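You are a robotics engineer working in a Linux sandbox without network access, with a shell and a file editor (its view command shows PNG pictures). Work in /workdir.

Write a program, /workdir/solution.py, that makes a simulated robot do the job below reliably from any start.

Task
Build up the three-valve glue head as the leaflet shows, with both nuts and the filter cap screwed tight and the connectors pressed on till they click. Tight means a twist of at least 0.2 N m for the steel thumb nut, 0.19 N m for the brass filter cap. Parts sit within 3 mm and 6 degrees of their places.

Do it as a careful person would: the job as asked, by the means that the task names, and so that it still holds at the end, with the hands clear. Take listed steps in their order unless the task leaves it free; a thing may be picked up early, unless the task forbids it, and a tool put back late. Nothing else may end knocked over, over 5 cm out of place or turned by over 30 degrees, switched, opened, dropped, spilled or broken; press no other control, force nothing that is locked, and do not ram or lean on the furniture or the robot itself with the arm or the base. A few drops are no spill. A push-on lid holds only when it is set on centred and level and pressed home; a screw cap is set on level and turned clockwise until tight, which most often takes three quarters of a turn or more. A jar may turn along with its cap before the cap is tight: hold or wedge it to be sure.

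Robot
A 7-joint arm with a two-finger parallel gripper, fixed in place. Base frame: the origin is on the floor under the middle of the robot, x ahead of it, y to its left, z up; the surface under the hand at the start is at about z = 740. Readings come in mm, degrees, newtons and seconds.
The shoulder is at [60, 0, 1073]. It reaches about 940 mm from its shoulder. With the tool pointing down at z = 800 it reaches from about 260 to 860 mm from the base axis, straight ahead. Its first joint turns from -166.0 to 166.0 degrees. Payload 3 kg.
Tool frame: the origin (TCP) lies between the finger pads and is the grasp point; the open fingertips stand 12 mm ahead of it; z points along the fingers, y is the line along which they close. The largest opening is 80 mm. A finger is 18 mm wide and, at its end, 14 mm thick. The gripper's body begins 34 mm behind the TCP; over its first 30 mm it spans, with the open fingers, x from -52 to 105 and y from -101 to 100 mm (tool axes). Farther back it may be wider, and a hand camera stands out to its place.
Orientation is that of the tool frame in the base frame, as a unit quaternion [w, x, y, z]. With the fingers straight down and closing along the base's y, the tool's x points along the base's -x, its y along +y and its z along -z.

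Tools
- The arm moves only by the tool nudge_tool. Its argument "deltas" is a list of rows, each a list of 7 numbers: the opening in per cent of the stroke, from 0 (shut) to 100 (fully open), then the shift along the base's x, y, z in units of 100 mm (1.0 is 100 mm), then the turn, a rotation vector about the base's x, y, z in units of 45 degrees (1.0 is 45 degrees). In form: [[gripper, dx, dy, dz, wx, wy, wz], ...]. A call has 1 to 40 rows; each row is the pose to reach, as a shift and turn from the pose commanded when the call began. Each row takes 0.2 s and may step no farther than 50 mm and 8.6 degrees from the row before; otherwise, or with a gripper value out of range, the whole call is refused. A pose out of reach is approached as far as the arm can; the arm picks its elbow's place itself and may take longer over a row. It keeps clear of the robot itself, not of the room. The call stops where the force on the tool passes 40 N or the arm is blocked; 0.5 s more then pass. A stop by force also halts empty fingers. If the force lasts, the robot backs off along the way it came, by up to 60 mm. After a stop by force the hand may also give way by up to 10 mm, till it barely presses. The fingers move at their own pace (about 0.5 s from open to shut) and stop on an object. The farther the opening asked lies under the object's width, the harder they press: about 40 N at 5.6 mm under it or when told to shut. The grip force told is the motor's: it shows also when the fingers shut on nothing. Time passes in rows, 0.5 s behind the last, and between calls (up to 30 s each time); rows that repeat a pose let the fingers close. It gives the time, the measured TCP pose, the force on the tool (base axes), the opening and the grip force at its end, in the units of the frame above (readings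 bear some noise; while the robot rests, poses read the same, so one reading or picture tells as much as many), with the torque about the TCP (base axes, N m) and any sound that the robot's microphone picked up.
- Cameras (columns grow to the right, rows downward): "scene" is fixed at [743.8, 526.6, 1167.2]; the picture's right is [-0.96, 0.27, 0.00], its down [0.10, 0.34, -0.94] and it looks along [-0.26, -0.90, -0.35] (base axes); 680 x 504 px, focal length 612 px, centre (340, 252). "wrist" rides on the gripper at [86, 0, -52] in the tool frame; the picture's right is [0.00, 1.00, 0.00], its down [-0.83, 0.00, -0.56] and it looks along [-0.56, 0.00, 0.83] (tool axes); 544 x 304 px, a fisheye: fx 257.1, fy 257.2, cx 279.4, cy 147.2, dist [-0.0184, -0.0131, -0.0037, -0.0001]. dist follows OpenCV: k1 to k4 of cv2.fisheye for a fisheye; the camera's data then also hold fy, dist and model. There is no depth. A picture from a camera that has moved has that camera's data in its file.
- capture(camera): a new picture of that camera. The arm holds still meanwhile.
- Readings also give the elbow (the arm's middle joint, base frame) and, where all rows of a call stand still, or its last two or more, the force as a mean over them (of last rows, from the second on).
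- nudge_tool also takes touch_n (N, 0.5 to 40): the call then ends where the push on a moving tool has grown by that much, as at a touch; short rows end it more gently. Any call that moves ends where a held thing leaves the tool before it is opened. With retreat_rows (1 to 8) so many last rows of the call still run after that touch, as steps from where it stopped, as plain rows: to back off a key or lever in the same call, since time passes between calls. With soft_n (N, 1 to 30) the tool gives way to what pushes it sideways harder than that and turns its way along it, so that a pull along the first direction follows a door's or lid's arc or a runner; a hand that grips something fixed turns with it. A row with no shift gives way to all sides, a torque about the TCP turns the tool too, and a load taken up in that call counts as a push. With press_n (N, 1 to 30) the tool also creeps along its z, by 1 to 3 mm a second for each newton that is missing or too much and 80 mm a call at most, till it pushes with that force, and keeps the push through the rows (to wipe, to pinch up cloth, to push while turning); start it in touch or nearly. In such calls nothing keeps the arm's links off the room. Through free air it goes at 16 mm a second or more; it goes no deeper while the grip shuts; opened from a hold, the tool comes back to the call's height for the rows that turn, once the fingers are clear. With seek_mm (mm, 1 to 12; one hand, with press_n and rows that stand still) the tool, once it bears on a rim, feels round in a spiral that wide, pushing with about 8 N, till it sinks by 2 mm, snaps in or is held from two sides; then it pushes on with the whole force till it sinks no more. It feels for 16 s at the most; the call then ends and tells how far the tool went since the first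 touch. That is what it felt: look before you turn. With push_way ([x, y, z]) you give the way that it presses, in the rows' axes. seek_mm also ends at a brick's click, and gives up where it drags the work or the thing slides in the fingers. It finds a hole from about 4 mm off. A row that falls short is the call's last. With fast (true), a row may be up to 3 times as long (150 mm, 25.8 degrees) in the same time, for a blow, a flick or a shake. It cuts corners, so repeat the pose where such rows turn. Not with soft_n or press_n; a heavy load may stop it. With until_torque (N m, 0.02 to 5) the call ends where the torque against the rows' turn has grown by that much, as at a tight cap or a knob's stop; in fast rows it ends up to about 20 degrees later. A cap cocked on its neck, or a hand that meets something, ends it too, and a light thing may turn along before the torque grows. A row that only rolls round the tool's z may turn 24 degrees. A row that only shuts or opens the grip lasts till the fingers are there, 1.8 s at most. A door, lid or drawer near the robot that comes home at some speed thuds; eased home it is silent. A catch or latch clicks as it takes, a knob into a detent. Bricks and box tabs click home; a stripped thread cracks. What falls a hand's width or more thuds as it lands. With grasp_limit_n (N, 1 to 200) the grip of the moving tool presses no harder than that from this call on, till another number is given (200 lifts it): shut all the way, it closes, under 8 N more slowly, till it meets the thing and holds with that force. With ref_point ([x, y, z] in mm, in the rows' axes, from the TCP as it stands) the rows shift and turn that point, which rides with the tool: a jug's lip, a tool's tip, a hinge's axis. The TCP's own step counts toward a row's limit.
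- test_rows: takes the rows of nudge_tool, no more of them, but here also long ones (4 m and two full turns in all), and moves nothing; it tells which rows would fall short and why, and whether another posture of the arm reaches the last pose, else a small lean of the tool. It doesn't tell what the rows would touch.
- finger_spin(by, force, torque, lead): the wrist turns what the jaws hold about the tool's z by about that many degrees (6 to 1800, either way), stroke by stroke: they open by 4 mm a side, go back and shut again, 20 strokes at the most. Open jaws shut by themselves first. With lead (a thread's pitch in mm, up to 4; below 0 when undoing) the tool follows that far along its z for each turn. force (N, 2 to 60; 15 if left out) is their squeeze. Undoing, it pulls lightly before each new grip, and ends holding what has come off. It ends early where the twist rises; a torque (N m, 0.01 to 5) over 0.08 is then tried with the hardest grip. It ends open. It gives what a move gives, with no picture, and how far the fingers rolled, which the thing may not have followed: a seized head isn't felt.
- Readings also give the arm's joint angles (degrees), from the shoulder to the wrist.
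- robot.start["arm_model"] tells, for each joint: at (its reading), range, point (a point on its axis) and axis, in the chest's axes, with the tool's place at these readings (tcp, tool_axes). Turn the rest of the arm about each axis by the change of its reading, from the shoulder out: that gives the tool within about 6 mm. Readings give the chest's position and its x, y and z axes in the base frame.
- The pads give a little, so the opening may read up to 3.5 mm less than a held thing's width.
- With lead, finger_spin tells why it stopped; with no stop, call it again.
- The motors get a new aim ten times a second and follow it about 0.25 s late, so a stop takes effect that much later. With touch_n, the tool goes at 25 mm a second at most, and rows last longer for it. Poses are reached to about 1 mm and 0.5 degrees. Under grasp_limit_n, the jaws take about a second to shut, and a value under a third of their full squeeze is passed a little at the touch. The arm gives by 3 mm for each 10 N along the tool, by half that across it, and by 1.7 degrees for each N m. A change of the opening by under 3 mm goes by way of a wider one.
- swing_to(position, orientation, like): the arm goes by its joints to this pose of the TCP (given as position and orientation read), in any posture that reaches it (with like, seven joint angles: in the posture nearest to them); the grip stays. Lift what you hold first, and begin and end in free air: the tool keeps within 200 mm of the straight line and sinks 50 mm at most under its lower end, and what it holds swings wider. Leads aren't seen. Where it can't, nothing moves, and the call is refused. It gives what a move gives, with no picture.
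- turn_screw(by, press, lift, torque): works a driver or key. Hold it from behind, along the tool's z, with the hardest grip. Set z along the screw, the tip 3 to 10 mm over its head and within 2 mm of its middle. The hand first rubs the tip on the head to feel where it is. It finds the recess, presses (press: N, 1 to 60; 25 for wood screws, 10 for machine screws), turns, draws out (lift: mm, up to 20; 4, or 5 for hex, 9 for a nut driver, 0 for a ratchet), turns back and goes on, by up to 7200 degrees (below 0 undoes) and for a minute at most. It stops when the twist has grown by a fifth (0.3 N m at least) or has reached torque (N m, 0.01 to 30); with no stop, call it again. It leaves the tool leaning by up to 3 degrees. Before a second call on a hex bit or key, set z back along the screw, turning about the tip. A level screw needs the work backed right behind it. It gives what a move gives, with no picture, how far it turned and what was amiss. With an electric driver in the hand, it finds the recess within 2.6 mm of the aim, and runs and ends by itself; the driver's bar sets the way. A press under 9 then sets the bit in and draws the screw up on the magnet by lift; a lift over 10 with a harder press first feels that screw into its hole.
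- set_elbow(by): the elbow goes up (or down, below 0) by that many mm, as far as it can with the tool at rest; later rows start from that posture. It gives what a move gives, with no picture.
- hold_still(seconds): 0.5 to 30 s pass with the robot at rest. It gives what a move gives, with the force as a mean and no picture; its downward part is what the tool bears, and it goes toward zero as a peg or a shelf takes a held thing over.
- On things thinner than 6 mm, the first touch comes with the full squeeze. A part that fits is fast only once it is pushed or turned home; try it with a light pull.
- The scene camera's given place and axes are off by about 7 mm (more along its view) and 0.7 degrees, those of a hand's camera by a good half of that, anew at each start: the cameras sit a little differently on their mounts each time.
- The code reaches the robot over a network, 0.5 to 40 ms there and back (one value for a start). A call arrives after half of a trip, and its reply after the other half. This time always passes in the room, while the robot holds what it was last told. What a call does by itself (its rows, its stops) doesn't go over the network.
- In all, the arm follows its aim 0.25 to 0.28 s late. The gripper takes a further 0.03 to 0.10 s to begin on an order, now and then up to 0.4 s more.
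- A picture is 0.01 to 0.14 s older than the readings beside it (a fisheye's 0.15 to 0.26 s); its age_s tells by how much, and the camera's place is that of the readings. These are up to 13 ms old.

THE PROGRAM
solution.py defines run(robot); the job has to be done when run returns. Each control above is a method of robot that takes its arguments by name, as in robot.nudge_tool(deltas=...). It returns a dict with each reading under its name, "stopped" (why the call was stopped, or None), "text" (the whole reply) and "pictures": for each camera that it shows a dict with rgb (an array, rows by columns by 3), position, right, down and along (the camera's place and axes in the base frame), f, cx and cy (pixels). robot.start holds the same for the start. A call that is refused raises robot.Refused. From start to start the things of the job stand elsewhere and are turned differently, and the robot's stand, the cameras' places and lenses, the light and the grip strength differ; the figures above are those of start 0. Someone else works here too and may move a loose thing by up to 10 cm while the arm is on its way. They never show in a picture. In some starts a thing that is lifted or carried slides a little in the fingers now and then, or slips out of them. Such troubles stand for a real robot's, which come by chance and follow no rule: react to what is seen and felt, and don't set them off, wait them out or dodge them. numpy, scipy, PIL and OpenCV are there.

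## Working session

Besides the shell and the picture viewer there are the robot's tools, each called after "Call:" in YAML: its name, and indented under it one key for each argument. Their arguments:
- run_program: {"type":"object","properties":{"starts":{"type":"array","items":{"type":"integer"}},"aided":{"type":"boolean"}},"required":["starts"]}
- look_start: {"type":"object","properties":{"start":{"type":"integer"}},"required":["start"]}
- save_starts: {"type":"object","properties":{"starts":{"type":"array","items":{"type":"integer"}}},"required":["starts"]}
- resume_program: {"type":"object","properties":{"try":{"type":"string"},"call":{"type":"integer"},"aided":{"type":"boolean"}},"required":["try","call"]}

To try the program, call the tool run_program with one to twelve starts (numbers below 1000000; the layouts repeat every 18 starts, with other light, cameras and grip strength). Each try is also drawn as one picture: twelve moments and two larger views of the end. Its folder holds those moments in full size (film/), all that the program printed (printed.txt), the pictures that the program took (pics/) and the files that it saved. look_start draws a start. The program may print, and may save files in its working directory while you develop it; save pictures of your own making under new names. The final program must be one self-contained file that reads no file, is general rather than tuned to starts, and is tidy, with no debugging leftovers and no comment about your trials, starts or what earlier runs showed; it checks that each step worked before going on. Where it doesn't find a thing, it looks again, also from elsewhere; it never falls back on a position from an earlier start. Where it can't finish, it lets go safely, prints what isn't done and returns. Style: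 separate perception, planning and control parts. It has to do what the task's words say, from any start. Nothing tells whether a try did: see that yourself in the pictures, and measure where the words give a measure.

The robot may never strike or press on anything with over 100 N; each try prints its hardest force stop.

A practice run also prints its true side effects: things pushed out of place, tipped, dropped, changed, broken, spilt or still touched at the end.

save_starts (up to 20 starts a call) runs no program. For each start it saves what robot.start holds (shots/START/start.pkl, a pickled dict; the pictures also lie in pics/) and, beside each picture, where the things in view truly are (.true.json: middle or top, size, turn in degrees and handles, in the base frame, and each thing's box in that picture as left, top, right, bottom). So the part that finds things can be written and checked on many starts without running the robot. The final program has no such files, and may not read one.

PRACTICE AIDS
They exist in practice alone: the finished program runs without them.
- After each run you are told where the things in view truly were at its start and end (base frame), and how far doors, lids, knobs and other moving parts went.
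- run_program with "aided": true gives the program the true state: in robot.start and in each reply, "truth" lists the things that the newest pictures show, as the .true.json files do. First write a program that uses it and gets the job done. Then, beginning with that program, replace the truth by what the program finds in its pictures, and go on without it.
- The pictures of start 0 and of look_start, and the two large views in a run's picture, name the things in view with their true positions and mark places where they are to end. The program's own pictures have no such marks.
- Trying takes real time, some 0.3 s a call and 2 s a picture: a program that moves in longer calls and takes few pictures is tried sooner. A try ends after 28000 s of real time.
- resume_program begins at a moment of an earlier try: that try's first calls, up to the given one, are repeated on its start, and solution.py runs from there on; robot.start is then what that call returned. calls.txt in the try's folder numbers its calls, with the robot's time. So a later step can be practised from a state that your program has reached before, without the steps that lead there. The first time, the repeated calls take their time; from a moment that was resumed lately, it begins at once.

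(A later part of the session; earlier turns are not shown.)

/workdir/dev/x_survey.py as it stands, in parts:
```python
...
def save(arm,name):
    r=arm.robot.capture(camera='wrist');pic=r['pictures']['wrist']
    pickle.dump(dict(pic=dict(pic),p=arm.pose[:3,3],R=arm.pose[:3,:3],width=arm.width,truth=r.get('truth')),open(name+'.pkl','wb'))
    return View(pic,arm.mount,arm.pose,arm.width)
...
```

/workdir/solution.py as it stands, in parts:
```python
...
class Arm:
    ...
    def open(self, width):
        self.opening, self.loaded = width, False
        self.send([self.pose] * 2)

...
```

Call:
run_program:
  starts: [112,113,114,115,116,117,118,119]

```text
start 112: the program ran to its end; ended at 1453 s after 983 calls; force stops 0; side effects: none; picture: runs/043_start112/film.png
truly, at the start (base frame, mm): small blue seal middle [640.0, 128.0, 744.0], turned 25.0 degrees; plunger needle middle [706.0, 356.0, 769.0], turned -91.0 degrees; core tube middle [588.0, 464.0, 766.0], turned 175.0 degrees; black valve coil middle [557.0, -370.0, 757.0], turned -42.0 degrees; small blue seal middle [400.0, 224.0, 744.0], turned 98.0 degrees; plunger needle middle [706.0, 311.0, 769.0], turned -91.0 degrees; core tube middle [510.0, 173.0, 766.0], turned -68.0 degrees; black valve coil middle [573.0, -202.0, 757.0], turned 91.0 degrees; small blue seal middle [633.0, 275.0, 744.0], turned 116.0 degrees; plunger needle middle [705.0, 266.0, 769.0], turned -91.0 degrees; core tube middle [449.0, 412.0, 766.0], turned -62.0 degrees; black valve coil middle [419.0, 0.0, 757.0], turned -81.0 degrees; red clamp bar middle [721.0, 93.0, 745.0], turned -119.0 degrees; short filter screen middle [618.0, -110.0, 763.0], turned -167.0 degrees; grey connector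 middle [751.0, -161.0, 752.0], turned -145.0 degrees; grey connector middle [788.0, -319.0, 752.0], turned 89.0 degrees
truly, at the end (base frame, mm): core tube middle [590.0, 177.0, 829.0], turned 150.0 degrees; black valve coil middle [577.0, 46.0, 827.0], turned -90.0 degrees; small blue seal middle [590.0, 177.0, 800.0], turned 118.0 degrees; black valve coil middle [577.0, 111.0, 827.0], turned -90.0 degrees; black valve coil middle [578.0, 177.0, 827.0], turned -90.0 degrees; red clamp bar middle [591.0, 113.0, 849.0], turned -90.0 degrees; grey connector middle [554.0, 111.0, 832.0], turned -89.0 degrees; grey connector middle [555.0, 177.0, 832.0], turned -90.0 degrees; grey connector middle [554.0, 46.0, 832.0], turned -90.0 degrees; steel thumb nut middle [590.0, 79.0, 861.0], turned -16.0 degrees; steel thumb nut middle [590.0, 144.0, 861.0], turned -109.0 degrees; brass filter cap middle [590.0, -20.0, 817.0], turned -30.0 degrees; leaflet middle [918.0, 95.0, 873.0], turned -93.0 degrees; needle holder middle [706.0, 311.0, 754.0], turned -91.0 degrees
seal 3: it is not to be seen where it was
filter cap: the part slipped out of the fingers
The glue head is built up.

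start 113: the program ran to its end; ended at 1257 s after 885 calls; force stops 0; side effects: none; picture: runs/043_start113/film.png
truly, at the start (base frame, mm): small blue seal middle [716.0, 348.0, 744.0], turned -144.0 degrees; plunger needle middle [551.0, 320.0, 769.0], turned -127.0 degrees; core tube middle [490.0, 155.0, 766.0], turned -81.0 degrees; black valve coil middle [674.0, -131.0, 757.0], turned -28.0 degrees; small blue seal middle [491.0, -12.0, 744.0], turned 91.0 degrees; plunger needle middle [523.0, 285.0, 769.0], turned -127.0 degrees; core tube middle [723.0, 476.0, 766.0], turned -41.0 degrees; black valve coil middle [547.0, -196.0, 757.0], turned -31.0 degrees; small blue seal middle [727.0, -31.0, 744.0], turned 149.0 degrees; plunger needle middle [496.0, 249.0, 769.0], turned -127.0 degrees; core tube middle [512.0, 455.0, 766.0], turned -160.0 degrees; black valve coil middle [462.0, -101.0, 757.0], turned -85.0 degrees; red clamp bar middle [704.0, 208.0, 745.0], turned -34.0 degrees; short filter screen middle [758.0, -227.0, 763.0], turned 179.0 degrees; grey connector middle [676.0, -48.0, 752.0], turned -166.0 degrees; grey connector middle [429.0, 56.0, 752.0], turned 85.0 degrees
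truly, at the end (base frame, mm): small blue seal middle [590.0, 177.0, 800.0], turned -140.0 degrees; black valve coil middle [576.0, 112.0, 827.0], turned -91.0 degrees; black valve coil middle [576.0, 47.0, 827.0], turned -90.0 degrees; core tube middle [590.0, 178.0, 829.0], turned 173.0 degrees; black valve coil middle [578.0, 178.0, 827.0], turned -90.0 degrees; red clamp bar middle [589.0, 112.0, 849.0], turned -90.0 degrees; grey connector middle [555.0, 178.0, 832.0], turned -89.0 degrees; grey connector middle [553.0, 112.0, 832.0], turned -90.0 degrees; grey connector middle [553.0, 47.0, 832.0], turned -90.0 degrees; steel thumb nut middle [590.0, 80.0, 861.0], turned 151.0 degrees; steel thumb nut middle [590.0, 145.0, 861.0], turned 34.0 degrees; brass filter cap middle [590.0, -20.0, 817.0], turned 102.0 degrees; needle holder middle [522.0, 285.0, 754.0], turned -128.0 degrees; leaflet middle [908.0, 198.0, 873.0], turned -89.0 degrees
plunger needle 1: it has slid in the fingers
The glue head is built up.

start 114: the program ran to its end; ended at 1327 s after 918 calls; force stops 0; side effects: none; picture: runs/043_start114/film.png
truly, at the start (base frame, mm): small blue seal middle [477.0, 323.0, 744.0], turned -19.0 degrees; plunger needle middle [737.0, 390.0, 769.0], turned -99.0 degrees; core tube middle [424.0, 55.0, 766.0], turned 25.0 degrees; black valve coil middle [467.0, -380.0, 757.0], turned 128.0 degrees; small blue seal middle [439.0, 135.0, 744.0], turned -52.0 degrees; plunger needle middle [729.0, 345.0, 769.0], turned -99.0 degrees; core tube middle [642.0, 250.0, 766.0], turned 162.0 degrees; black valve coil middle [693.0, -237.0, 757.0], turned 0.0 degrees; small blue seal middle [595.0, 357.0, 744.0], turned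 -38.0 degrees; plunger needle middle [722.0, 301.0, 769.0], turned -99.0 degrees; core tube middle [792.0, 299.0, 766.0], turned -110.0 degrees; black valve coil middle [553.0, -124.0, 757.0], turned -85.0 degrees; red clamp bar middle [742.0, 135.0, 745.0], turned -86.0 degrees; short filter screen middle [490.0, 97.0, 763.0], turned -155.0 degrees; grey connector middle [708.0, -39.0, 752.0], turned 104.0 degrees; grey connector middle [464.0, -150.0, 752.0], turned -51.0 degrees
truly, at the end (base frame, mm): black valve coil middle [577.0, 111.0, 827.0], turned -90.0 degrees; black valve coil middle [577.0, 48.0, 827.0], turned -90.0 degrees; small blue seal middle [590.0, 177.0, 800.0], turned -38.0 degrees; black valve coil middle [577.0, 177.0, 827.0], turned -90.0 degrees; red clamp bar middle [590.0, 112.0, 849.0], turned -91.0 degrees; grey connector middle [554.0, 48.0, 832.0], turned -91.0 degrees; grey connector middle [554.0, 177.0, 832.0], turned -90.0 degrees; grey connector middle [554.0, 111.0, 832.0], turned -90.0 degrees; steel thumb nut middle [590.0, 80.0, 861.0], turned 6.0 degrees; steel thumb nut middle [590.0, 145.0, 861.0], turned -39.0 degrees; brass filter cap middle [590.0, -20.0, 817.0], turned -74.0 degrees; leaflet middle [917.0, -13.0, 873.0], turned -86.0 degrees
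valve coil 2: the part slipped out of the fingers
The glue head is built up.

start 115: the program ran to its end; ended at 1313 s after 895 calls; force stops 0; side effects: none; picture: runs/043_start115/film.png
truly, at the start (base frame, mm): small blue seal middle [503.0, 70.0, 744.0], turned 107.0 degrees; plunger needle middle [563.0, 399.0, 769.0], turned -67.0 degrees; core tube middle [765.0, 407.0, 766.0], turned -110.0 degrees; black valve coil middle [470.0, -89.0, 757.0], turned -121.0 degrees; small blue seal middle [704.0, 111.0, 744.0], turned -47.0 degrees; plunger needle middle [580.0, 357.0, 769.0], turned -67.0 degrees; core tube middle [417.0, 107.0, 766.0], turned -2.0 degrees; black valve coil middle [605.0, -371.0, 757.0], turned -57.0 degrees; small blue seal middle [488.0, 265.0, 744.0], turned 15.0 degrees; plunger needle middle [598.0, 316.0, 769.0], turned -67.0 degrees; core tube middle [605.0, 496.0, 766.0], turned 147.0 degrees; black valve coil middle [723.0, -25.0, 757.0], turned 162.0 degrees; red clamp bar middle [449.0, 5.0, 745.0], turned -10.0 degrees; short filter screen middle [653.0, 133.0, 763.0], turned -171.0 degrees; grey connector middle [644.0, -115.0, 752.0], turned -91.0 degrees; grey connector middle [679.0, -256.0, 752.0], turned 133.0 degrees
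truly, at the end (base frame, mm): core tube middle [589.0, 47.0, 829.0], turned -105.0 degrees; black valve coil middle [577.0, 177.0, 827.0], turned -90.0 degrees; black valve coil middle [576.0, 47.0, 827.0], turned -90.0 degrees; small blue seal middle [590.0, 176.0, 800.0], turned 36.0 degrees; core tube middle [590.0, 176.0, 829.0], turned 122.0 degrees; black valve coil middle [576.0, 111.0, 827.0], turned -90.0 degrees; red clamp bar middle [590.0, 111.0, 849.0], turned 90.0 degrees; grey connector middle [554.0, 177.0, 832.0], turned -90.0 degrees; grey connector middle [553.0, 111.0, 832.0], turned -91.0 degrees; grey connector middle [553.0, 47.0, 832.0], turned -91.0 degrees; steel thumb nut middle [590.0, 80.0, 861.0], turned 160.0 degrees; steel thumb nut middle [590.0, 145.0, 861.0], turned 95.0 degrees; brass filter cap middle [590.0, -20.0, 817.0], turned 55.0 degrees; leaflet middle [875.0, 73.0, 873.0], turned -90.0 degrees
thumb nut 2: the fingers closed to 0.0 mm
connector 3: it has slid in the fingers
The glue head is built up.

start 116: the program ran to its end; ended at 1491 s after 1048 calls; force stops 0; side effects: none; picture: runs/043_start116/film.png
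truly, at the start (base frame, mm): small blue seal middle [516.0, -94.0, 744.0], turned -5.0 degrees; plunger needle middle [644.0, 252.0, 769.0], turned -101.0 degrees; core tube middle [879.0, 229.0, 766.0], turned -170.0 degrees; black valve coil middle [488.0, -255.0, 757.0], turned 62.0 degrees; small blue seal middle [557.0, 155.0, 744.0], turned 113.0 degrees; plunger needle middle [636.0, 208.0, 769.0], turned -101.0 degrees; core tube middle [762.0, -10.0, 766.0], turned 33.0 degrees; black valve coil middle [774.0, -326.0, 757.0], turned -77.0 degrees; small blue seal middle [441.0, 236.0, 744.0], turned 116.0 degrees; plunger needle middle [627.0, 164.0, 769.0], turned -101.0 degrees; core tube middle [356.0, 47.0, 766.0], turned -2.0 degrees; black valve coil middle [572.0, -386.0, 757.0], turned 144.0 degrees; red clamp bar middle [722.0, 113.0, 745.0], turned -92.0 degrees; short filter screen middle [561.0, -280.0, 763.0], turned 25.0 degrees; grey connector middle [638.0, -416.0, 752.0], turned -63.0 degrees; grey connector middle [827.0, -390.0, 752.0], turned -92.0 degrees
truly, at the end (base frame, mm): black valve coil middle [578.0, -39.0, 827.0], turned -90.0 degrees; small blue seal middle [590.0, -38.0, 800.0], turned 109.0 degrees; core tube middle [590.0, 27.0, 829.0], turned 34.0 degrees; black valve coil middle [578.0, -103.0, 827.0], turned -89.0 degrees; small blue seal middle [590.0, 27.0, 800.0], turned 126.0 degrees; core tube middle [590.0, -103.0, 829.0], turned 148.0 degrees; black valve coil middle [577.0, 27.0, 827.0], turned -90.0 degrees; red clamp bar middle [589.0, -39.0, 849.0], turned -90.0 degrees; grey connector middle [554.0, 27.0, 832.0], turned -90.0 degrees; grey connector middle [555.0, -104.0, 832.0], turned -89.0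 degrees; grey connector middle [555.0, -39.0, 832.0], turned -89.0 degrees; steel thumb nut middle [590.0, -6.0, 861.0], turned -65.0 degrees; steel thumb nut middle [590.0, -71.0, 861.0], turned -164.0 degrees; brass filter cap middle [590.0, -170.0, 817.0], turned -22.0 degrees; leaflet middle [912.0, -25.0, 873.0], turned -90.0 degrees
plunger needle 1: it has slid in the fingers
core tube 2: the part slipped out of the fingers
core tube 3: the part slipped out of the fingers
thumb nut 2: it is not to be seen where it was
connector 3: the part slipped out of the fingers
The glue head is built up.

start 117: the program ran to its end; ended at 1397 s after 965 calls; force stops 0; side effects: none; picture: runs/043_start117/film.png
truly, at the start (base frame, mm): small blue seal middle [426.0, 292.0, 744.0], turned 148.0 degrees; plunger needle middle [588.0, 329.0, 769.0], turned -82.0 degrees; core tube middle [663.0, 78.0, 766.0], turned -101.0 degrees; black valve coil middle [378.0, -81.0, 757.0], turned -129.0 degrees; small blue seal middle [695.0, 373.0, 744.0], turned -151.0 degrees; plunger needle middle [594.0, 284.0, 769.0], turned -82.0 degrees; core tube middle [485.0, 209.0, 766.0], turned -103.0 degrees; black valve coil middle [475.0, -138.0, 757.0], turned -90.0 degrees; small blue seal middle [445.0, 54.0, 744.0], turned 180.0 degrees; plunger needle middle [601.0, 240.0, 769.0], turned -82.0 degrees; core tube middle [703.0, 294.0, 766.0], turned 77.0 degrees; black valve coil middle [605.0, -230.0, 757.0], turned 69.0 degrees; red clamp bar middle [710.0, -108.0, 745.0], turned 83.0 degrees; short filter screen middle [542.0, -46.0, 763.0], turned 160.0 degrees; grey connector middle [417.0, -264.0, 752.0], turned -55.0 degrees; grey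 connector middle [596.0, -352.0, 752.0], turned -72.0 degrees
truly, at the end (base frame, mm): small blue seal middle [590.0, 77.0, 800.0], turned 139.0 degrees; black valve coil middle [577.0, 75.0, 827.0], turned -89.0 degrees; black valve coil middle [578.0, -53.0, 827.0], turned -91.0 degrees; core tube middle [590.0, 76.0, 829.0], turned 63.0 degrees; black valve coil middle [578.0, 12.0, 827.0], turned -89.0 degrees; red clamp bar middle [589.0, 12.0, 849.0], turned 90.0 degrees; grey connector middle [555.0, -52.0, 832.0], turned -92.0 degrees; grey connector middle [555.0, 12.0, 832.0], turned -90.0 degrees; grey connector middle [554.0, 75.0, 832.0], turned -89.0 degrees; steel thumb nut middle [590.0, 45.0, 861.0], turned -67.0 degrees; steel thumb nut middle [590.0, -20.0, 861.0], turned -41.0 degrees; brass filter cap middle [590.0, -120.0, 817.0], turned -110.0 degrees; leaflet middle [874.0, -84.0, 873.0], turned -85.0 degrees
connector 3: it has slid in the fingers
The glue head is built up.

start 118: the program ran to its end; ended at 1281 s after 863 calls; force stops 0; side effects: none; picture: runs/043_start118/film.png
truly, at the start (base frame, mm): small blue seal middle [466.0, 154.0, 744.0], turned 49.0 degrees; plunger needle middle [696.0, 226.0, 769.0], turned -95.0 degrees; core tube middle [797.0, 316.0, 766.0], turned 46.0 degrees; black valve coil middle [541.0, -225.0, 757.0], turned -18.0 degrees; small blue seal middle [572.0, 297.0, 744.0], turned 174.0 degrees; plunger needle middle [693.0, 181.0, 769.0], turned -95.0 degrees; core tube middle [671.0, 6.0, 766.0], turned -164.0 degrees; black valve coil middle [647.0, -434.0, 757.0], turned 98.0 degrees; small blue seal middle [753.0, 114.0, 744.0], turned -44.0 degrees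; plunger needle middle [689.0, 136.0, 769.0], turned -95.0 degrees; core tube middle [481.0, 415.0, 766.0], turned -11.0 degrees; black valve coil middle [884.0, -259.0, 757.0], turned -165.0 degrees; red clamp bar middle [713.0, -150.0, 745.0], turned 117.0 degrees; short filter screen middle [517.0, -8.0, 763.0], turned 144.0 degrees; grey connector middle [604.0, -294.0, 752.0], turned 166.0 degrees; grey connector middle [742.0, 7.0, 752.0], turned 158.0 degrees
truly, at the end (base frame, mm): small blue seal middle [590.0, -53.0, 800.0], turned -106.0 degrees; black valve coil middle [576.0, 12.0, 827.0], turned -90.0 degrees; small blue seal middle [590.0, 77.0, 800.0], turned 167.0 degrees; black valve coil middle [577.0, 76.0, 827.0], turned -90.0 degrees; small blue seal middle [590.0, 12.0, 800.0], turned -29.0 degrees; core tube middle [590.0, 76.0, 829.0], turned -47.0 degrees; black valve coil middle [576.0, -53.0, 827.0], turned -90.0 degrees; red clamp bar middle [590.0, 12.0, 849.0], turned 90.0 degrees; grey connector middle [553.0, 12.0, 832.0], turned -90.0 degrees; grey connector middle [553.0, -53.0, 832.0], turned -89.0 degrees; grey connector middle [554.0, 76.0, 832.0], turned -90.0 degrees; steel thumb nut middle [590.0, -20.0, 861.0], turned 167.0 degrees; steel thumb nut middle [590.0, 45.0, 861.0], turned 112.0 degrees; brass filter cap middle [590.0, -120.0, 817.0], turned 109.0 degrees; leaflet middle [912.0, 10.0, 873.0], turned -90.0 degrees; needle holder middle [693.0, 181.0, 754.0], turned -95.0 degrees
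The glue head is built up.

start 119: the program ran to its end; ended at 1542 s after 1023 calls; force stops 0; side effects: none; picture: runs/043_start119/film.png
truly, at the start (base frame, mm): small blue seal middle [897.0, 131.0, 744.0], turned 98.0 degrees; plunger needle middle [622.0, 232.0, 769.0], turned -113.0 degrees; core tube middle [744.0, 36.0, 766.0], turned 74.0 degrees; black valve coil middle [361.0, -352.0, 757.0], turned -89.0 degrees; small blue seal middle [419.0, 137.0, 744.0], turned -132.0 degrees; plunger needle middle [605.0, 190.0, 769.0], turned -113.0 degrees; core tube middle [717.0, -83.0, 766.0], turned 179.0 degrees; black valve coil middle [469.0, -254.0, 757.0], turned -91.0 degrees; small blue seal middle [780.0, 112.0, 744.0], turned 134.0 degrees; plunger needle middle [587.0, 149.0, 769.0], turned -113.0 degrees; core tube middle [500.0, -191.0, 766.0], turned -82.0 degrees; black valve coil middle [626.0, -580.0, 757.0], turned -129.0 degrees; red clamp bar middle [708.0, 225.0, 745.0], turned 111.0 degrees; short filter screen middle [489.0, -72.0, 763.0], turned 151.0 degrees; grey connector middle [646.0, 73.0, 752.0], turned 180.0 degrees; grey connector middle [743.0, -184.0, 752.0], turned 56.0 degrees
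truly, at the end (base frame, mm): black valve coil middle [577.0, -23.0, 827.0], turned -91.0 degrees; black valve coil middle [577.0, -89.0, 827.0], turned -90.0 degrees; small blue seal middle [590.0, -24.0, 800.0], turned 139.0 degrees; black valve coil middle [577.0, -154.0, 827.0], turned -90.0 degrees; red clamp bar middle [590.0, -88.0, 849.0], turned 90.0 degrees; grey connector middle [554.0, -89.0, 832.0], turned -90.0 degrees; grey connector middle [554.0, -23.0, 832.0], turned -91.0 degrees; grey connector middle [554.0, -154.0, 832.0], turned -90.0 degrees; steel thumb nut middle [590.0, -55.0, 861.0], turned -70.0 degrees; steel thumb nut middle [590.0, -120.0, 861.0], turned -116.0 degrees; brass filter cap middle [590.0, -220.0, 817.0], turned 116.0 degrees; leaflet middle [924.0, -129.0, 873.0], turned -91.0 degrees
clamp bar: the part slipped out of the fingers
thumb nut 2: it has slid in the fingers
connector 1: the part slipped out of the fingers
The glue head is built up.
```

```bash
cd /workdir; python3 - <<'E'
from PIL import Image, ImageDraw
import glob
runs=sorted(glob.glob('runs/042_start*'))+sorted(glob.glob('runs/043_start*'))
for name,part in (('a',runs[:8]),('b',runs[8:])):
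    W,H=480,356
    M=Image.new('RGB',(W*4,H*2))
    for i,r in enumerate(part):
        f=sorted(glob.glob(r+'/film/*.png'))[-1]
        im=Image.open(f).convert('RGB').resize((W,H))
        ImageDraw.Draw(im).text((4,4),r.split('_')[-1],fill='red')
        M.paste(im,(i%4*W,i//4*H))
    M.save(f'view/end_{name}.png')
E
for r in runs/042_* runs/043_*; do cmp $r/solution.py solution.py; done; cat runs/042_*/printed.txt runs/043_*/printed.txt | sed 's/^[^:]*: //' | sort | uniq -c; for r in runs/043_* runs/042_start110 runs/042_start111; do cat $r/printed.txt; done | sed 's/^[^:]*: //' | sort | uniq -c
```

```text
     16 The glue head is built up.
      1 it does not sit right
      9 it has slid in the fingers
      4 it is not to be seen where it was
      1 the fingers closed to 0.0 mm
      1 the hand cannot get there
     14 the part slipped out of the fingers
     10 The glue head is built up.
      5 it has slid in the fingers
      2 it is not to be seen where it was
      1 the fingers closed to 0.0 mm
      7 the part slipped out of the fingers
```

View /workdir/view/end_a.png

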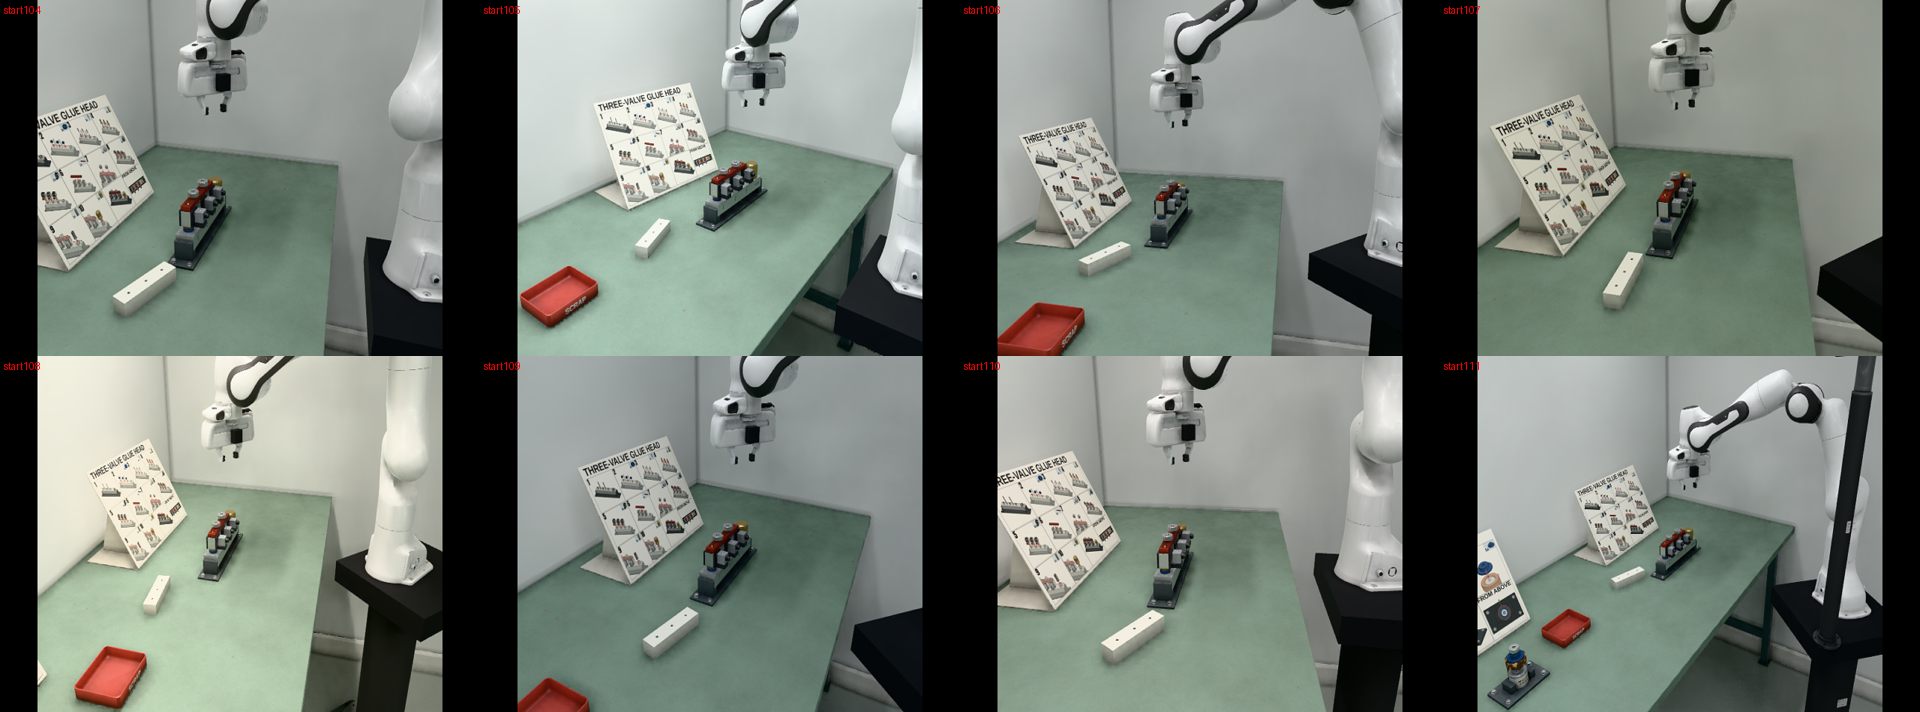

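View /workdir/view/end_b.png

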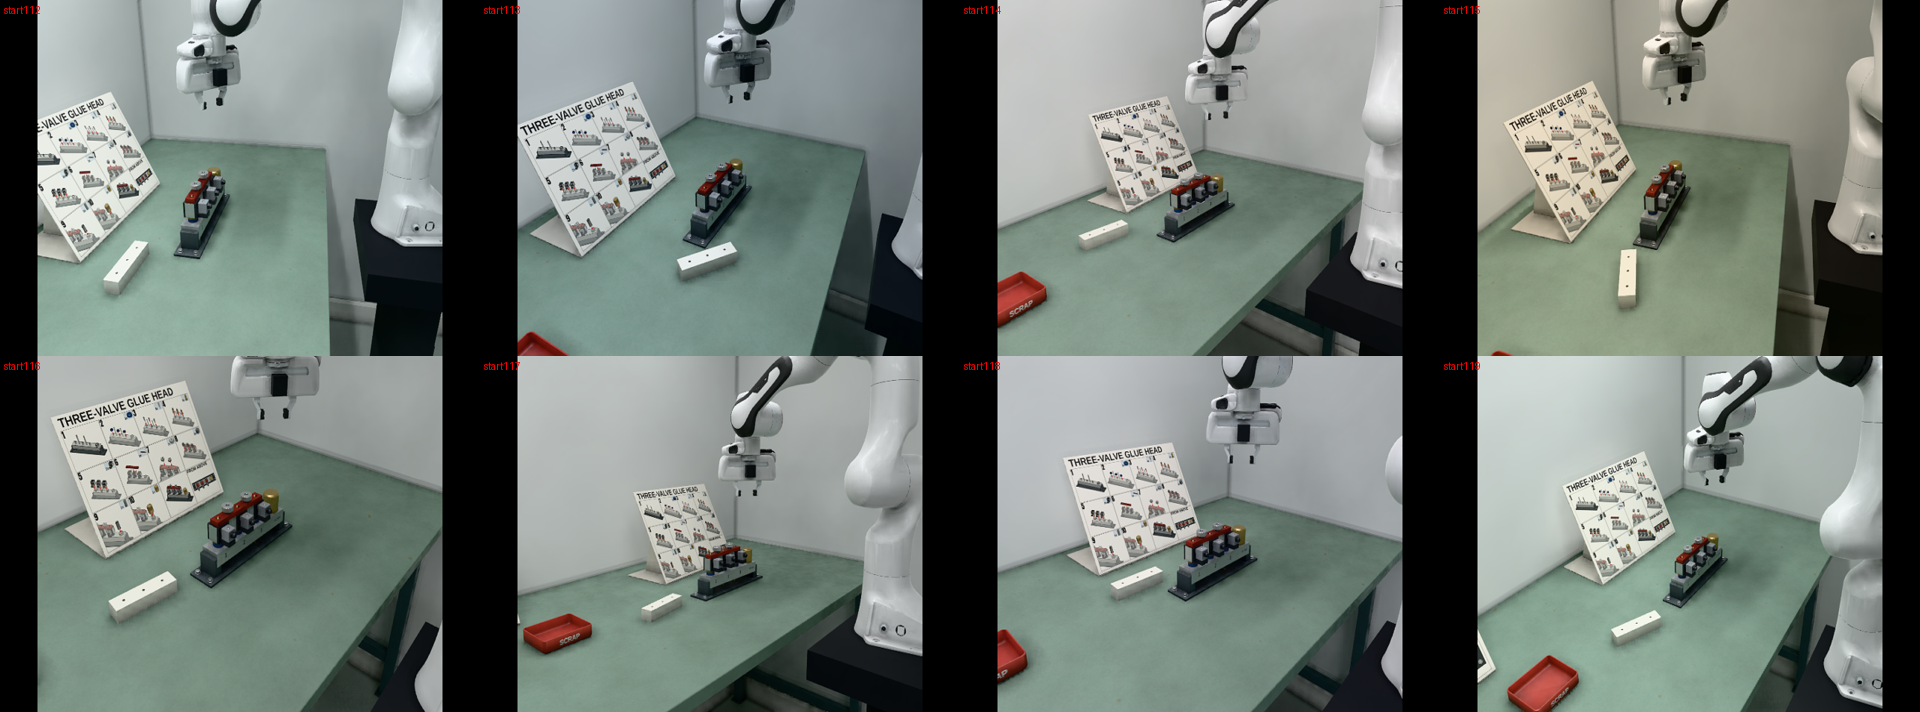

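Call:
run_program:
  starts: [120,121,122,123,124,125,126,127]

```text
start 120: the program ran to its end; ended at 1445 s after 974 calls; force stops 0; side effects: none; picture: runs/044_start120/film.png
truly, at the start (base frame, mm): small blue seal middle [785.0, -258.0, 744.0], turned -169.0 degrees; plunger needle middle [709.0, -128.0, 769.0], turned -98.0 degrees; core tube middle [728.0, -37.0, 766.0], turned -30.0 degrees; black valve coil middle [495.0, -434.0, 757.0], turned 108.0 degrees; small blue seal middle [544.0, -155.0, 744.0], turned -10.0 degrees; plunger needle middle [703.0, -173.0, 769.0], turned -98.0 degrees; core tube middle [494.0, -88.0, 766.0], turned -66.0 degrees; black valve coil middle [313.0, -634.0, 757.0], turned -87.0 degrees; small blue seal middle [842.0, -355.0, 744.0], turned -96.0 degrees; plunger needle middle [697.0, -217.0, 769.0], turned -98.0 degrees; core tube middle [423.0, -171.0, 766.0], turned -118.0 degrees; black valve coil middle [201.0, -535.0, 757.0], turned -14.0 degrees; red clamp bar middle [639.0, -393.0, 745.0], turned -127.0 degrees; short filter screen middle [583.0, -498.0, 763.0], turned 127.0 degrees; grey connector middle [411.0, -582.0, 752.0], turned -76.0 degrees; grey connector middle [351.0, -751.0, 752.0], turned 172.0 degrees
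truly, at the end (base frame, mm): black valve coil middle [442.0, -374.0, 827.0], turned -135.0 degrees; small blue seal middle [542.0, -292.0, 800.0], turned -5.0 degrees; black valve coil middle [532.0, -283.0, 827.0], turned -135.0 degrees; black valve coil middle [487.0, -328.0, 827.0], turned -135.0 degrees; red clamp bar middle [496.0, -338.0, 849.0], turned -135.0 degrees; grey connector middle [516.0, -267.0, 832.0], turned -135.0 degrees; grey connector middle [426.0, -358.0, 832.0], turned -135.0 degrees; grey connector middle [471.0, -311.0, 832.0], turned -136.0 degrees; steel thumb nut middle [519.0, -315.0, 861.0], turned 1.0 degrees; steel thumb nut middle [473.0, -361.0, 861.0], turned 135.0 degrees; brass filter cap middle [403.0, -431.0, 817.0], turned -18.0 degrees; leaflet middle [700.0, -585.0, 873.0], turned -133.0 degrees
valve coil 2: the part slipped out of the fingers
valve coil 2: it is not to be seen where it was
thumb nut 1: the part slipped out of the fingers
The glue head is built up.

start 121: the program ran to its end; ended at 1304 s after 924 calls; force stops 0; side effects: none; picture: runs/044_start121/film.png
truly, at the start (base frame, mm): small blue seal middle [542.0, 322.0, 744.0], turned 63.0 degrees; plunger needle middle [722.0, 401.0, 769.0], turned -87.0 degrees; core tube middle [642.0, 35.0, 766.0], turned 9.0 degrees; black valve coil middle [779.0, -245.0, 757.0], turned -140.0 degrees; small blue seal middle [509.0, 441.0, 744.0], turned 112.0 degrees; plunger needle middle [724.0, 356.0, 769.0], turned -87.0 degrees; core tube middle [457.0, 166.0, 766.0], turned 10.0 degrees; black valve coil middle [475.0, 46.0, 757.0], turned 1.0 degrees; small blue seal middle [514.0, 195.0, 744.0], turned 145.0 degrees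; plunger needle middle [726.0, 311.0, 769.0], turned -87.0 degrees; core tube middle [669.0, 305.0, 766.0], turned 91.0 degrees; black valve coil middle [613.0, -141.0, 757.0], turned -132.0 degrees; red clamp bar middle [714.0, 106.0, 745.0], turned 87.0 degrees; short filter screen middle [667.0, -253.0, 763.0], turned 95.0 degrees; grey connector middle [645.0, -306.0, 752.0], turned -17.0 degrees; grey connector middle [534.0, -218.0, 752.0], turned -106.0 degrees
truly, at the end (base frame, mm): small blue seal middle [589.0, 112.0, 800.0], turned 32.0 degrees; core tube middle [590.0, 47.0, 829.0], turned -21.0 degrees; black valve coil middle [577.0, 176.0, 827.0], turned -90.0 degrees; small blue seal middle [590.0, 177.0, 800.0], turned 128.0 degrees; black valve coil middle [577.0, 48.0, 827.0], turned -90.0 degrees; small blue seal middle [590.0, 47.0, 800.0], turned -80.0 degrees; core tube middle [590.0, 177.0, 829.0], turned 81.0 degrees; black valve coil middle [578.0, 112.0, 827.0], turned -91.0 degrees; red clamp bar middle [589.0, 111.0, 849.0], turned 90.0 degrees; grey connector middle [555.0, 113.0, 832.0], turned -90.0 degrees; grey connector middle [554.0, 176.0, 832.0], turned -89.0 degrees; grey connector middle [554.0, 48.0, 832.0], turned -90.0 degrees; steel thumb nut middle [590.0, 80.0, 861.0], turned 121.0 degrees; steel thumb nut middle [590.0, 145.0, 861.0], turned -44.0 degrees; brass filter cap middle [590.0, -20.0, 817.0], turned -110.0 degrees; leaflet middle [889.0, 53.0, 873.0], turned -91.0 degrees
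thumb nut 2: the part slipped out of the fingers
The glue head is built up.

start 122: the program ran to its end; ended at 1350 s after 928 calls; force stops 0; side effects: none; picture: runs/044_start122/film.png
truly, at the start (base frame, mm): small blue seal middle [397.0, 129.0, 744.0], turned 140.0 degrees; plunger needle middle [636.0, 279.0, 769.0], turned -110.0 degrees; core tube middle [679.0, 375.0, 766.0], turned -65.0 degrees; black valve coil middle [443.0, -282.0, 757.0], turned -82.0 degrees; small blue seal middle [458.0, 215.0, 744.0], turned 9.0 degrees; plunger needle middle [621.0, 237.0, 769.0], turned -110.0 degrees; core tube middle [710.0, 129.0, 766.0], turned -41.0 degrees; black valve coil middle [649.0, -452.0, 757.0], turned -175.0 degrees; small blue seal middle [462.0, -45.0, 744.0], turned 99.0 degrees; plunger needle middle [606.0, 195.0, 769.0], turned -110.0 degrees; core tube middle [710.0, 281.0, 766.0], turned 161.0 degrees; black valve coil middle [397.0, -141.0, 757.0], turned -35.0 degrees; red clamp bar middle [716.0, -28.0, 745.0], turned -86.0 degrees; short filter screen middle [804.0, -305.0, 763.0], turned -134.0 degrees; grey connector middle [513.0, -91.0, 752.0], turned -14.0 degrees; grey connector middle [721.0, -270.0, 752.0], turned 124.0 degrees
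truly, at the end (base frame, mm): black valve coil middle [577.0, 12.0, 827.0], turned -91.0 degrees; small blue seal middle [590.0, 78.0, 800.0], turned 8.0 degrees; core tube middle [590.0, -52.0, 829.0], turned -56.0 degrees; black valve coil middle [577.0, 77.0, 827.0], turned -90.0 degrees; black valve coil middle [577.0, -53.0, 827.0], turned -90.0 degrees; red clamp bar middle [591.0, 11.0, 849.0], turned -90.0 degrees; grey connector middle [554.0, -53.0, 832.0], turned -91.0 degrees; grey connector middle [554.0, 77.0, 832.0], turned -90.0 degrees; grey connector middle [554.0, 13.0, 832.0], turned -91.0 degrees; steel thumb nut middle [590.0, -20.0, 861.0], turned -151.0 degrees; steel thumb nut middle [590.0, 45.0, 861.0], turned -31.0 degrees; brass filter cap middle [590.0, -120.0, 817.0], turned 103.0 degrees; leaflet middle [922.0, 15.0, 873.0], turned -90.0 degrees; needle holder middle [620.0, 237.0, 754.0], turned -110.0 degrees
connector 1: it has slid in the fingers
The glue head is built up.

start 123: the program ran to its end; ended at 1689 s after 1181 calls; force stops 0; side effects: none; picture: runs/044_start123/film.png
truly, at the start (base frame, mm): small blue seal middle [900.0, 240.0, 744.0], turned -114.0 degrees; plunger needle middle [645.0, 322.0, 769.0], turned -73.0 degrees; core tube middle [512.0, -39.0, 766.0], turned -141.0 degrees; black valve coil middle [438.0, -45.0, 757.0], turned -73.0 degrees; small blue seal middle [481.0, 96.0, 744.0], turned 83.0 degrees; plunger needle middle [658.0, 279.0, 769.0], turned -73.0 degrees; core tube middle [420.0, 218.0, 766.0], turned 133.0 degrees; black valve coil middle [722.0, -298.0, 757.0], turned 174.0 degrees; small blue seal middle [506.0, 281.0, 744.0], turned 136.0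 degrees; plunger needle middle [671.0, 236.0, 769.0], turned -73.0 degrees; core tube middle [759.0, 265.0, 766.0], turned -123.0 degrees; black valve coil middle [721.0, -185.0, 757.0], turned -104.0 degrees; red clamp bar middle [708.0, 83.0, 745.0], turned -127.0 degrees; short filter screen middle [650.0, -194.0, 763.0], turned -77.0 degrees; grey connector middle [594.0, -224.0, 752.0], turned -13.0 degrees; grey connector middle [457.0, -191.0, 752.0], turned -132.0 degrees
truly, at the end (base frame, mm): black valve coil middle [577.0, -52.0, 827.0], turned -90.0 degrees; core tube middle [590.0, 77.0, 829.0], turned 108.0 degrees; black valve coil middle [577.0, 77.0, 827.0], turned -90.0 degrees; small blue seal middle [590.0, 77.0, 800.0], turned 132.0 degrees; black valve coil middle [578.0, 12.0, 827.0], turned -90.0 degrees; red clamp bar middle [590.0, 13.0, 849.0], turned -90.0 degrees; grey connector middle [554.0, -52.0, 832.0], turned -90.0 degrees; grey connector middle [555.0, 12.0, 832.0], turned -90.0 degrees; grey connector middle [554.0, 77.0, 832.0], turned -90.0 degrees; steel thumb nut middle [590.0, -21.0, 861.0], turned -131.0 degrees; steel thumb nut middle [590.0, 44.0, 861.0], turned -116.0 degrees; brass filter cap middle [590.0, -120.0, 817.0], turned -97.0 degrees; leaflet middle [912.0, -18.0, 873.0], turned -97.0 degrees
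plunger needle 2: it has slid in the fingers
core tube 1: the part slipped out of the fingers
core tube 3: the part slipped out of the fingers
valve coil 1: it does not sit right
valve coil 2: it is not to be seen where it was
thumb nut 1: the part slipped out of the fingers
The glue head is built up.

start 124: the program ran to its end; ended at 1259 s after 861 calls; force stops 0; side effects: none; picture: runs/044_start124/film.png
truly, at the start (base frame, mm): small blue seal middle [232.0, 678.0, 744.0], turned -108.0 degrees; plunger needle middle [393.0, 744.0, 769.0], turned -71.0 degrees; core tube middle [560.0, 530.0, 766.0], turned 52.0 degrees; black valve coil middle [658.0, 280.0, 757.0], turned 128.0 degrees; small blue seal middle [374.0, 483.0, 744.0], turned -9.0 degrees; plunger needle middle [408.0, 702.0, 769.0], turned -71.0 degrees; core tube middle [541.0, 659.0, 766.0], turned -50.0 degrees; black valve coil middle [689.0, 451.0, 757.0], turned -19.0 degrees; small blue seal middle [240.0, 491.0, 744.0], turned -103.0 degrees; plunger needle middle [423.0, 659.0, 769.0], turned -71.0 degrees; core tube middle [312.0, 534.0, 766.0], turned -131.0 degrees; black valve coil middle [658.0, 106.0, 757.0], turned -72.0 degrees; red clamp bar middle [608.0, 552.0, 745.0], turned -43.0 degrees; short filter screen middle [702.0, 371.0, 763.0], turned -77.0 degrees; grey connector middle [525.0, 299.0, 752.0], turned 35.0 degrees; grey connector middle [417.0, 381.0, 752.0], turned 128.0 degrees
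truly, at the end (base frame, mm): black valve coil middle [552.0, 405.0, 827.0], turned -45.0 degrees; black valve coil middle [506.0, 452.0, 827.0], turned -45.0 degrees; small blue seal middle [469.0, 507.0, 800.0], turned -107.0 degrees; core tube middle [469.0, 507.0, 829.0], turned -145.0 degrees; black valve coil middle [460.0, 498.0, 827.0], turned -45.0 degrees; red clamp bar middle [515.0, 462.0, 849.0], turned -45.0 degrees; grey connector middle [536.0, 389.0, 832.0], turned -44.0 degrees; grey connector middle [489.0, 435.0, 832.0], turned -44.0 degrees; grey connector middle [444.0, 482.0, 832.0], turned -46.0 degrees; steel thumb nut middle [492.0, 484.0, 861.0], turned -158.0 degrees; steel thumb nut middle [538.0, 438.0, 861.0], turned 61.0 degrees; brass filter cap middle [608.0, 368.0, 817.0], turned 87.0 degrees; leaflet middle [756.0, 660.0, 873.0], turned -46.0 degrees
plunger needle 3: it has slid in the fingers
core tube 2: it is not to be seen where it was
The glue head is built up.

start 125: the program ran to its end; ended at 1285 s after 905 calls; force stops 0; side effects: none; picture: runs/044_start125/film.png
truly, at the start (base frame, mm): small blue seal middle [441.0, 323.0, 744.0], turned -94.0 degrees; plunger needle middle [308.0, 653.0, 769.0], turned -44.0 degrees; core tube middle [557.0, 543.0, 766.0], turned -60.0 degrees; black valve coil middle [465.0, 222.0, 757.0], turned 60.0 degrees; small blue seal middle [306.0, 753.0, 744.0], turned -149.0 degrees; plunger needle middle [341.0, 622.0, 769.0], turned -44.0 degrees; core tube middle [355.0, 776.0, 766.0], turned -49.0 degrees; black valve coil middle [552.0, 204.0, 757.0], turned -44.0 degrees; small blue seal middle [340.0, 457.0, 744.0], turned -22.0 degrees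; plunger needle middle [374.0, 591.0, 769.0], turned -44.0 degrees; core tube middle [346.0, 537.0, 766.0], turned -170.0 degrees; black valve coil middle [481.0, 103.0, 757.0], turned 139.0 degrees; red clamp bar middle [614.0, 474.0, 745.0], turned 72.0 degrees; short filter screen middle [400.0, 374.0, 763.0], turned 1.0 degrees; grey connector middle [671.0, 286.0, 752.0], turned -61.0 degrees; grey connector middle [849.0, 275.0, 752.0], turned 131.0 degrees
truly, at the end (base frame, mm): small blue seal middle [480.0, 426.0, 800.0], turned -73.0 degrees; black valve coil middle [516.0, 370.0, 827.0], turned -45.0 degrees; small blue seal middle [525.0, 380.0, 800.0], turned -23.0 degrees; black valve coil middle [425.0, 463.0, 827.0], turned -45.0 degrees; small blue seal middle [434.0, 471.0, 800.0], turned 3.0 degrees; black valve coil middle [470.0, 415.0, 827.0], turned -46.0 degrees; red clamp bar middle [478.0, 426.0, 849.0], turned 135.0 degrees; grey connector middle [409.0, 447.0, 832.0], turned -45.0 degrees; grey connector middle [499.0, 354.0, 832.0], turned -45.0 degrees; grey connector middle [454.0, 399.0, 832.0], turned -45.0 degrees; steel thumb nut middle [502.0, 403.0, 861.0], turned -100.0 degrees; steel thumb nut middle [456.0, 449.0, 861.0], turned 64.0 degrees; brass filter cap middle [573.0, 332.0, 817.0], turned 81.0 degrees; leaflet middle [728.0, 636.0, 873.0], turned -44.0 degrees
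core tube 3: it has slid in the fingers
valve coil 2: it does not sit right
The glue head is built up.

start 126: the program ran to its end; ended at 1311 s after 939 calls; force stops 0; side effects: none; picture: runs/044_start126/film.png
truly, at the start (base frame, mm): small blue seal middle [692.0, -70.0, 744.0], turned 132.0 degrees; plunger needle middle [780.0, -203.0, 769.0], turned -127.0 degrees; core tube middle [529.0, -101.0, 766.0], turned 118.0 degrees; black valve coil middle [258.0, -564.0, 757.0], turned 138.0 degrees; small blue seal middle [612.0, -310.0, 744.0], turned -180.0 degrees; plunger needle middle [752.0, -239.0, 769.0], turned -127.0 degrees; core tube middle [684.0, -208.0, 766.0], turned 31.0 degrees; black valve coil middle [283.0, -696.0, 757.0], turned 52.0 degrees; small blue seal middle [742.0, -37.0, 744.0], turned 156.0 degrees; plunger needle middle [725.0, -275.0, 769.0], turned -127.0 degrees; core tube middle [422.0, -202.0, 766.0], turned -174.0 degrees; black valve coil middle [100.0, -513.0, 757.0], turned 112.0 degrees; red clamp bar middle [615.0, -411.0, 745.0], turned -141.0 degrees; short filter screen middle [409.0, -290.0, 763.0], turned -26.0 degrees; grey connector middle [443.0, -589.0, 752.0], turned 120.0 degrees; grey connector middle [207.0, -543.0, 752.0], turned -24.0 degrees
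truly, at the end (base frame, mm): small blue seal middle [542.0, -292.0, 800.0], turned 121.0 degrees; core tube middle [542.0, -292.0, 829.0], turned 101.0 degrees; black valve coil middle [532.0, -283.0, 827.0], turned -135.0 degrees; black valve coil middle [440.0, -375.0, 827.0], turned -135.0 degrees; black valve coil middle [487.0, -327.0, 827.0], turned -136.0 degrees; red clamp bar middle [496.0, -338.0, 849.0], turned -135.0 degrees; grey connector middle [471.0, -311.0, 832.0], turned -136.0 degrees; grey connector middle [516.0, -267.0, 832.0], turned -135.0 degrees; grey connector middle [424.0, -358.0, 832.0], turned -135.0 degrees; steel thumb nut middle [473.0, -361.0, 861.0], turned 86.0 degrees; steel thumb nut middle [519.0, -315.0, 861.0], turned -68.0 degrees; brass filter cap middle [403.0, -431.0, 817.0], turned -139.0 degrees; leaflet middle [670.0, -631.0, 873.0], turned -136.0 degrees
The glue head is built up.

start 127: the program ran to its end; ended at 1368 s after 962 calls; force stops 0; side effects: none; picture: runs/044_start127/film.png
truly, at the start (base frame, mm): small blue seal middle [437.0, 780.0, 744.0], turned -89.0 degrees; plunger needle middle [234.0, 684.0, 769.0], turned -58.0 degrees; core tube middle [131.0, 685.0, 766.0], turned 10.0 degrees; black valve coil middle [632.0, 245.0, 757.0], turned 62.0 degrees; small blue seal middle [290.0, 842.0, 744.0], turned -139.0 degrees; plunger needle middle [258.0, 646.0, 769.0], turned -58.0 degrees; core tube middle [545.0, 598.0, 766.0], turned -58.0 degrees; black valve coil middle [615.0, 483.0, 757.0], turned 1.0 degrees; small blue seal middle [360.0, 362.0, 744.0], turned 174.0 degrees; plunger needle middle [282.0, 608.0, 769.0], turned -58.0 degrees; core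 tube middle [406.0, 697.0, 766.0], turned 86.0 degrees; black valve coil middle [545.0, 122.0, 757.0], turned -103.0 degrees; red clamp bar middle [453.0, 357.0, 745.0], turned 135.0 degrees; short filter screen middle [711.0, 384.0, 763.0], turned 9.0 degrees; grey connector middle [407.0, 272.0, 752.0], turned 72.0 degrees; grey connector middle [389.0, 186.0, 752.0], turned -149.0 degrees
truly, at the end (base frame, mm): core tube middle [398.0, 507.0, 829.0], turned -24.0 degrees; black valve coil middle [481.0, 406.0, 827.0], turned -45.0 degrees; black valve coil middle [435.0, 452.0, 827.0], turned -45.0 degrees; small blue seal middle [399.0, 507.0, 800.0], turned -150.0 degrees; black valve coil middle [389.0, 499.0, 827.0], turned -44.0 degrees; red clamp bar middle [444.0, 461.0, 849.0], turned -45.0 degrees; grey connector middle [373.0, 482.0, 832.0], turned -44.0 degrees; grey connector middle [465.0, 390.0, 832.0], turned -45.0 degrees; grey connector middle [419.0, 435.0, 832.0], turned -45.0 degrees; steel thumb nut middle [467.0, 438.0, 861.0], turned 172.0 degrees; steel thumb nut middle [421.0, 484.0, 861.0], turned 3.0 degrees; brass filter cap middle [537.0, 368.0, 817.0], turned -70.0 degrees; leaflet middle [699.0, 636.0, 873.0], turned -45.0 degrees
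core tube 1: it has slid in the fingers
The glue head is built up.
```

```bash
cd /workdir; python3 - <<'E'
from PIL import Image, ImageDraw
import glob
part=sorted(glob.glob('runs/044_start*'))
W,H=480,356
M=Image.new('RGB',(W*4,H*2))
for i,r in enumerate(part):
    f=sorted(glob.glob(r+'/film/*.png'))[-1]
    im=Image.open(f).convert('RGB').resize((W,H))
    ImageDraw.Draw(im).text((4,4),r.split('_')[-1],fill='red')
    M.paste(im,(i%4*W,i//4*H))
M.save('view/end_c.png')
E
for r in runs/044_*; do cmp $r/solution.py solution.py; done; md5sum solution.py; cat runs/04[234]_*/printed.txt | sed 's/^[^:]*: //' | sort | uniq -c; grep -n -i "start [0-9]\|trial\|debug\|todo" solution.py | head; cat dev/p3_view.py | grep -n "#" | head -20
```

```text
a970f312dc354f014e74d58fad615f6d  solution.py
     24 The glue head is built up.
      3 it does not sit right
     14 it has slid in the fingers
      7 it is not to be seen where it was
      1 the fingers closed to 0.0 mm
      1 the hand cannot get there
     20 the part slipped out of the fingers
892:                trial = Body(body.kind, nudged(middle, twist) @ shift(*-body.shape.middle))
893:                support = self.support(trial)
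895:                    best, body.pose = support, trial.pose
990:        trials = [Body('manifold', shift(*offset) @ manifold.pose) for offset in lattice(*[range(-18, 19, 9)] * 2, [0])]
991:        shares = [fit(body, [view], UNALIGNED, off=6) for body in trials]
992:        best = trials[int(np.argmax(shares))]
1081:    trials = [Body(body.kind, start) for start in starts]
1082:    shares = [fit(trial, views, doubt, others, off=3, frame=frame) for trial in trials]
1084:    return trials[best], shares[best]
1092:    def trial(move, doubt=(1.5, 0.7, 1.5, 0.1, 3, 0.5)):
3:# ----------------------------------------------------------------------------------------------
4:# Perception: cameras and the fitting of shapes to edges
5:# ----------------------------------------------------------------------------------------------
```

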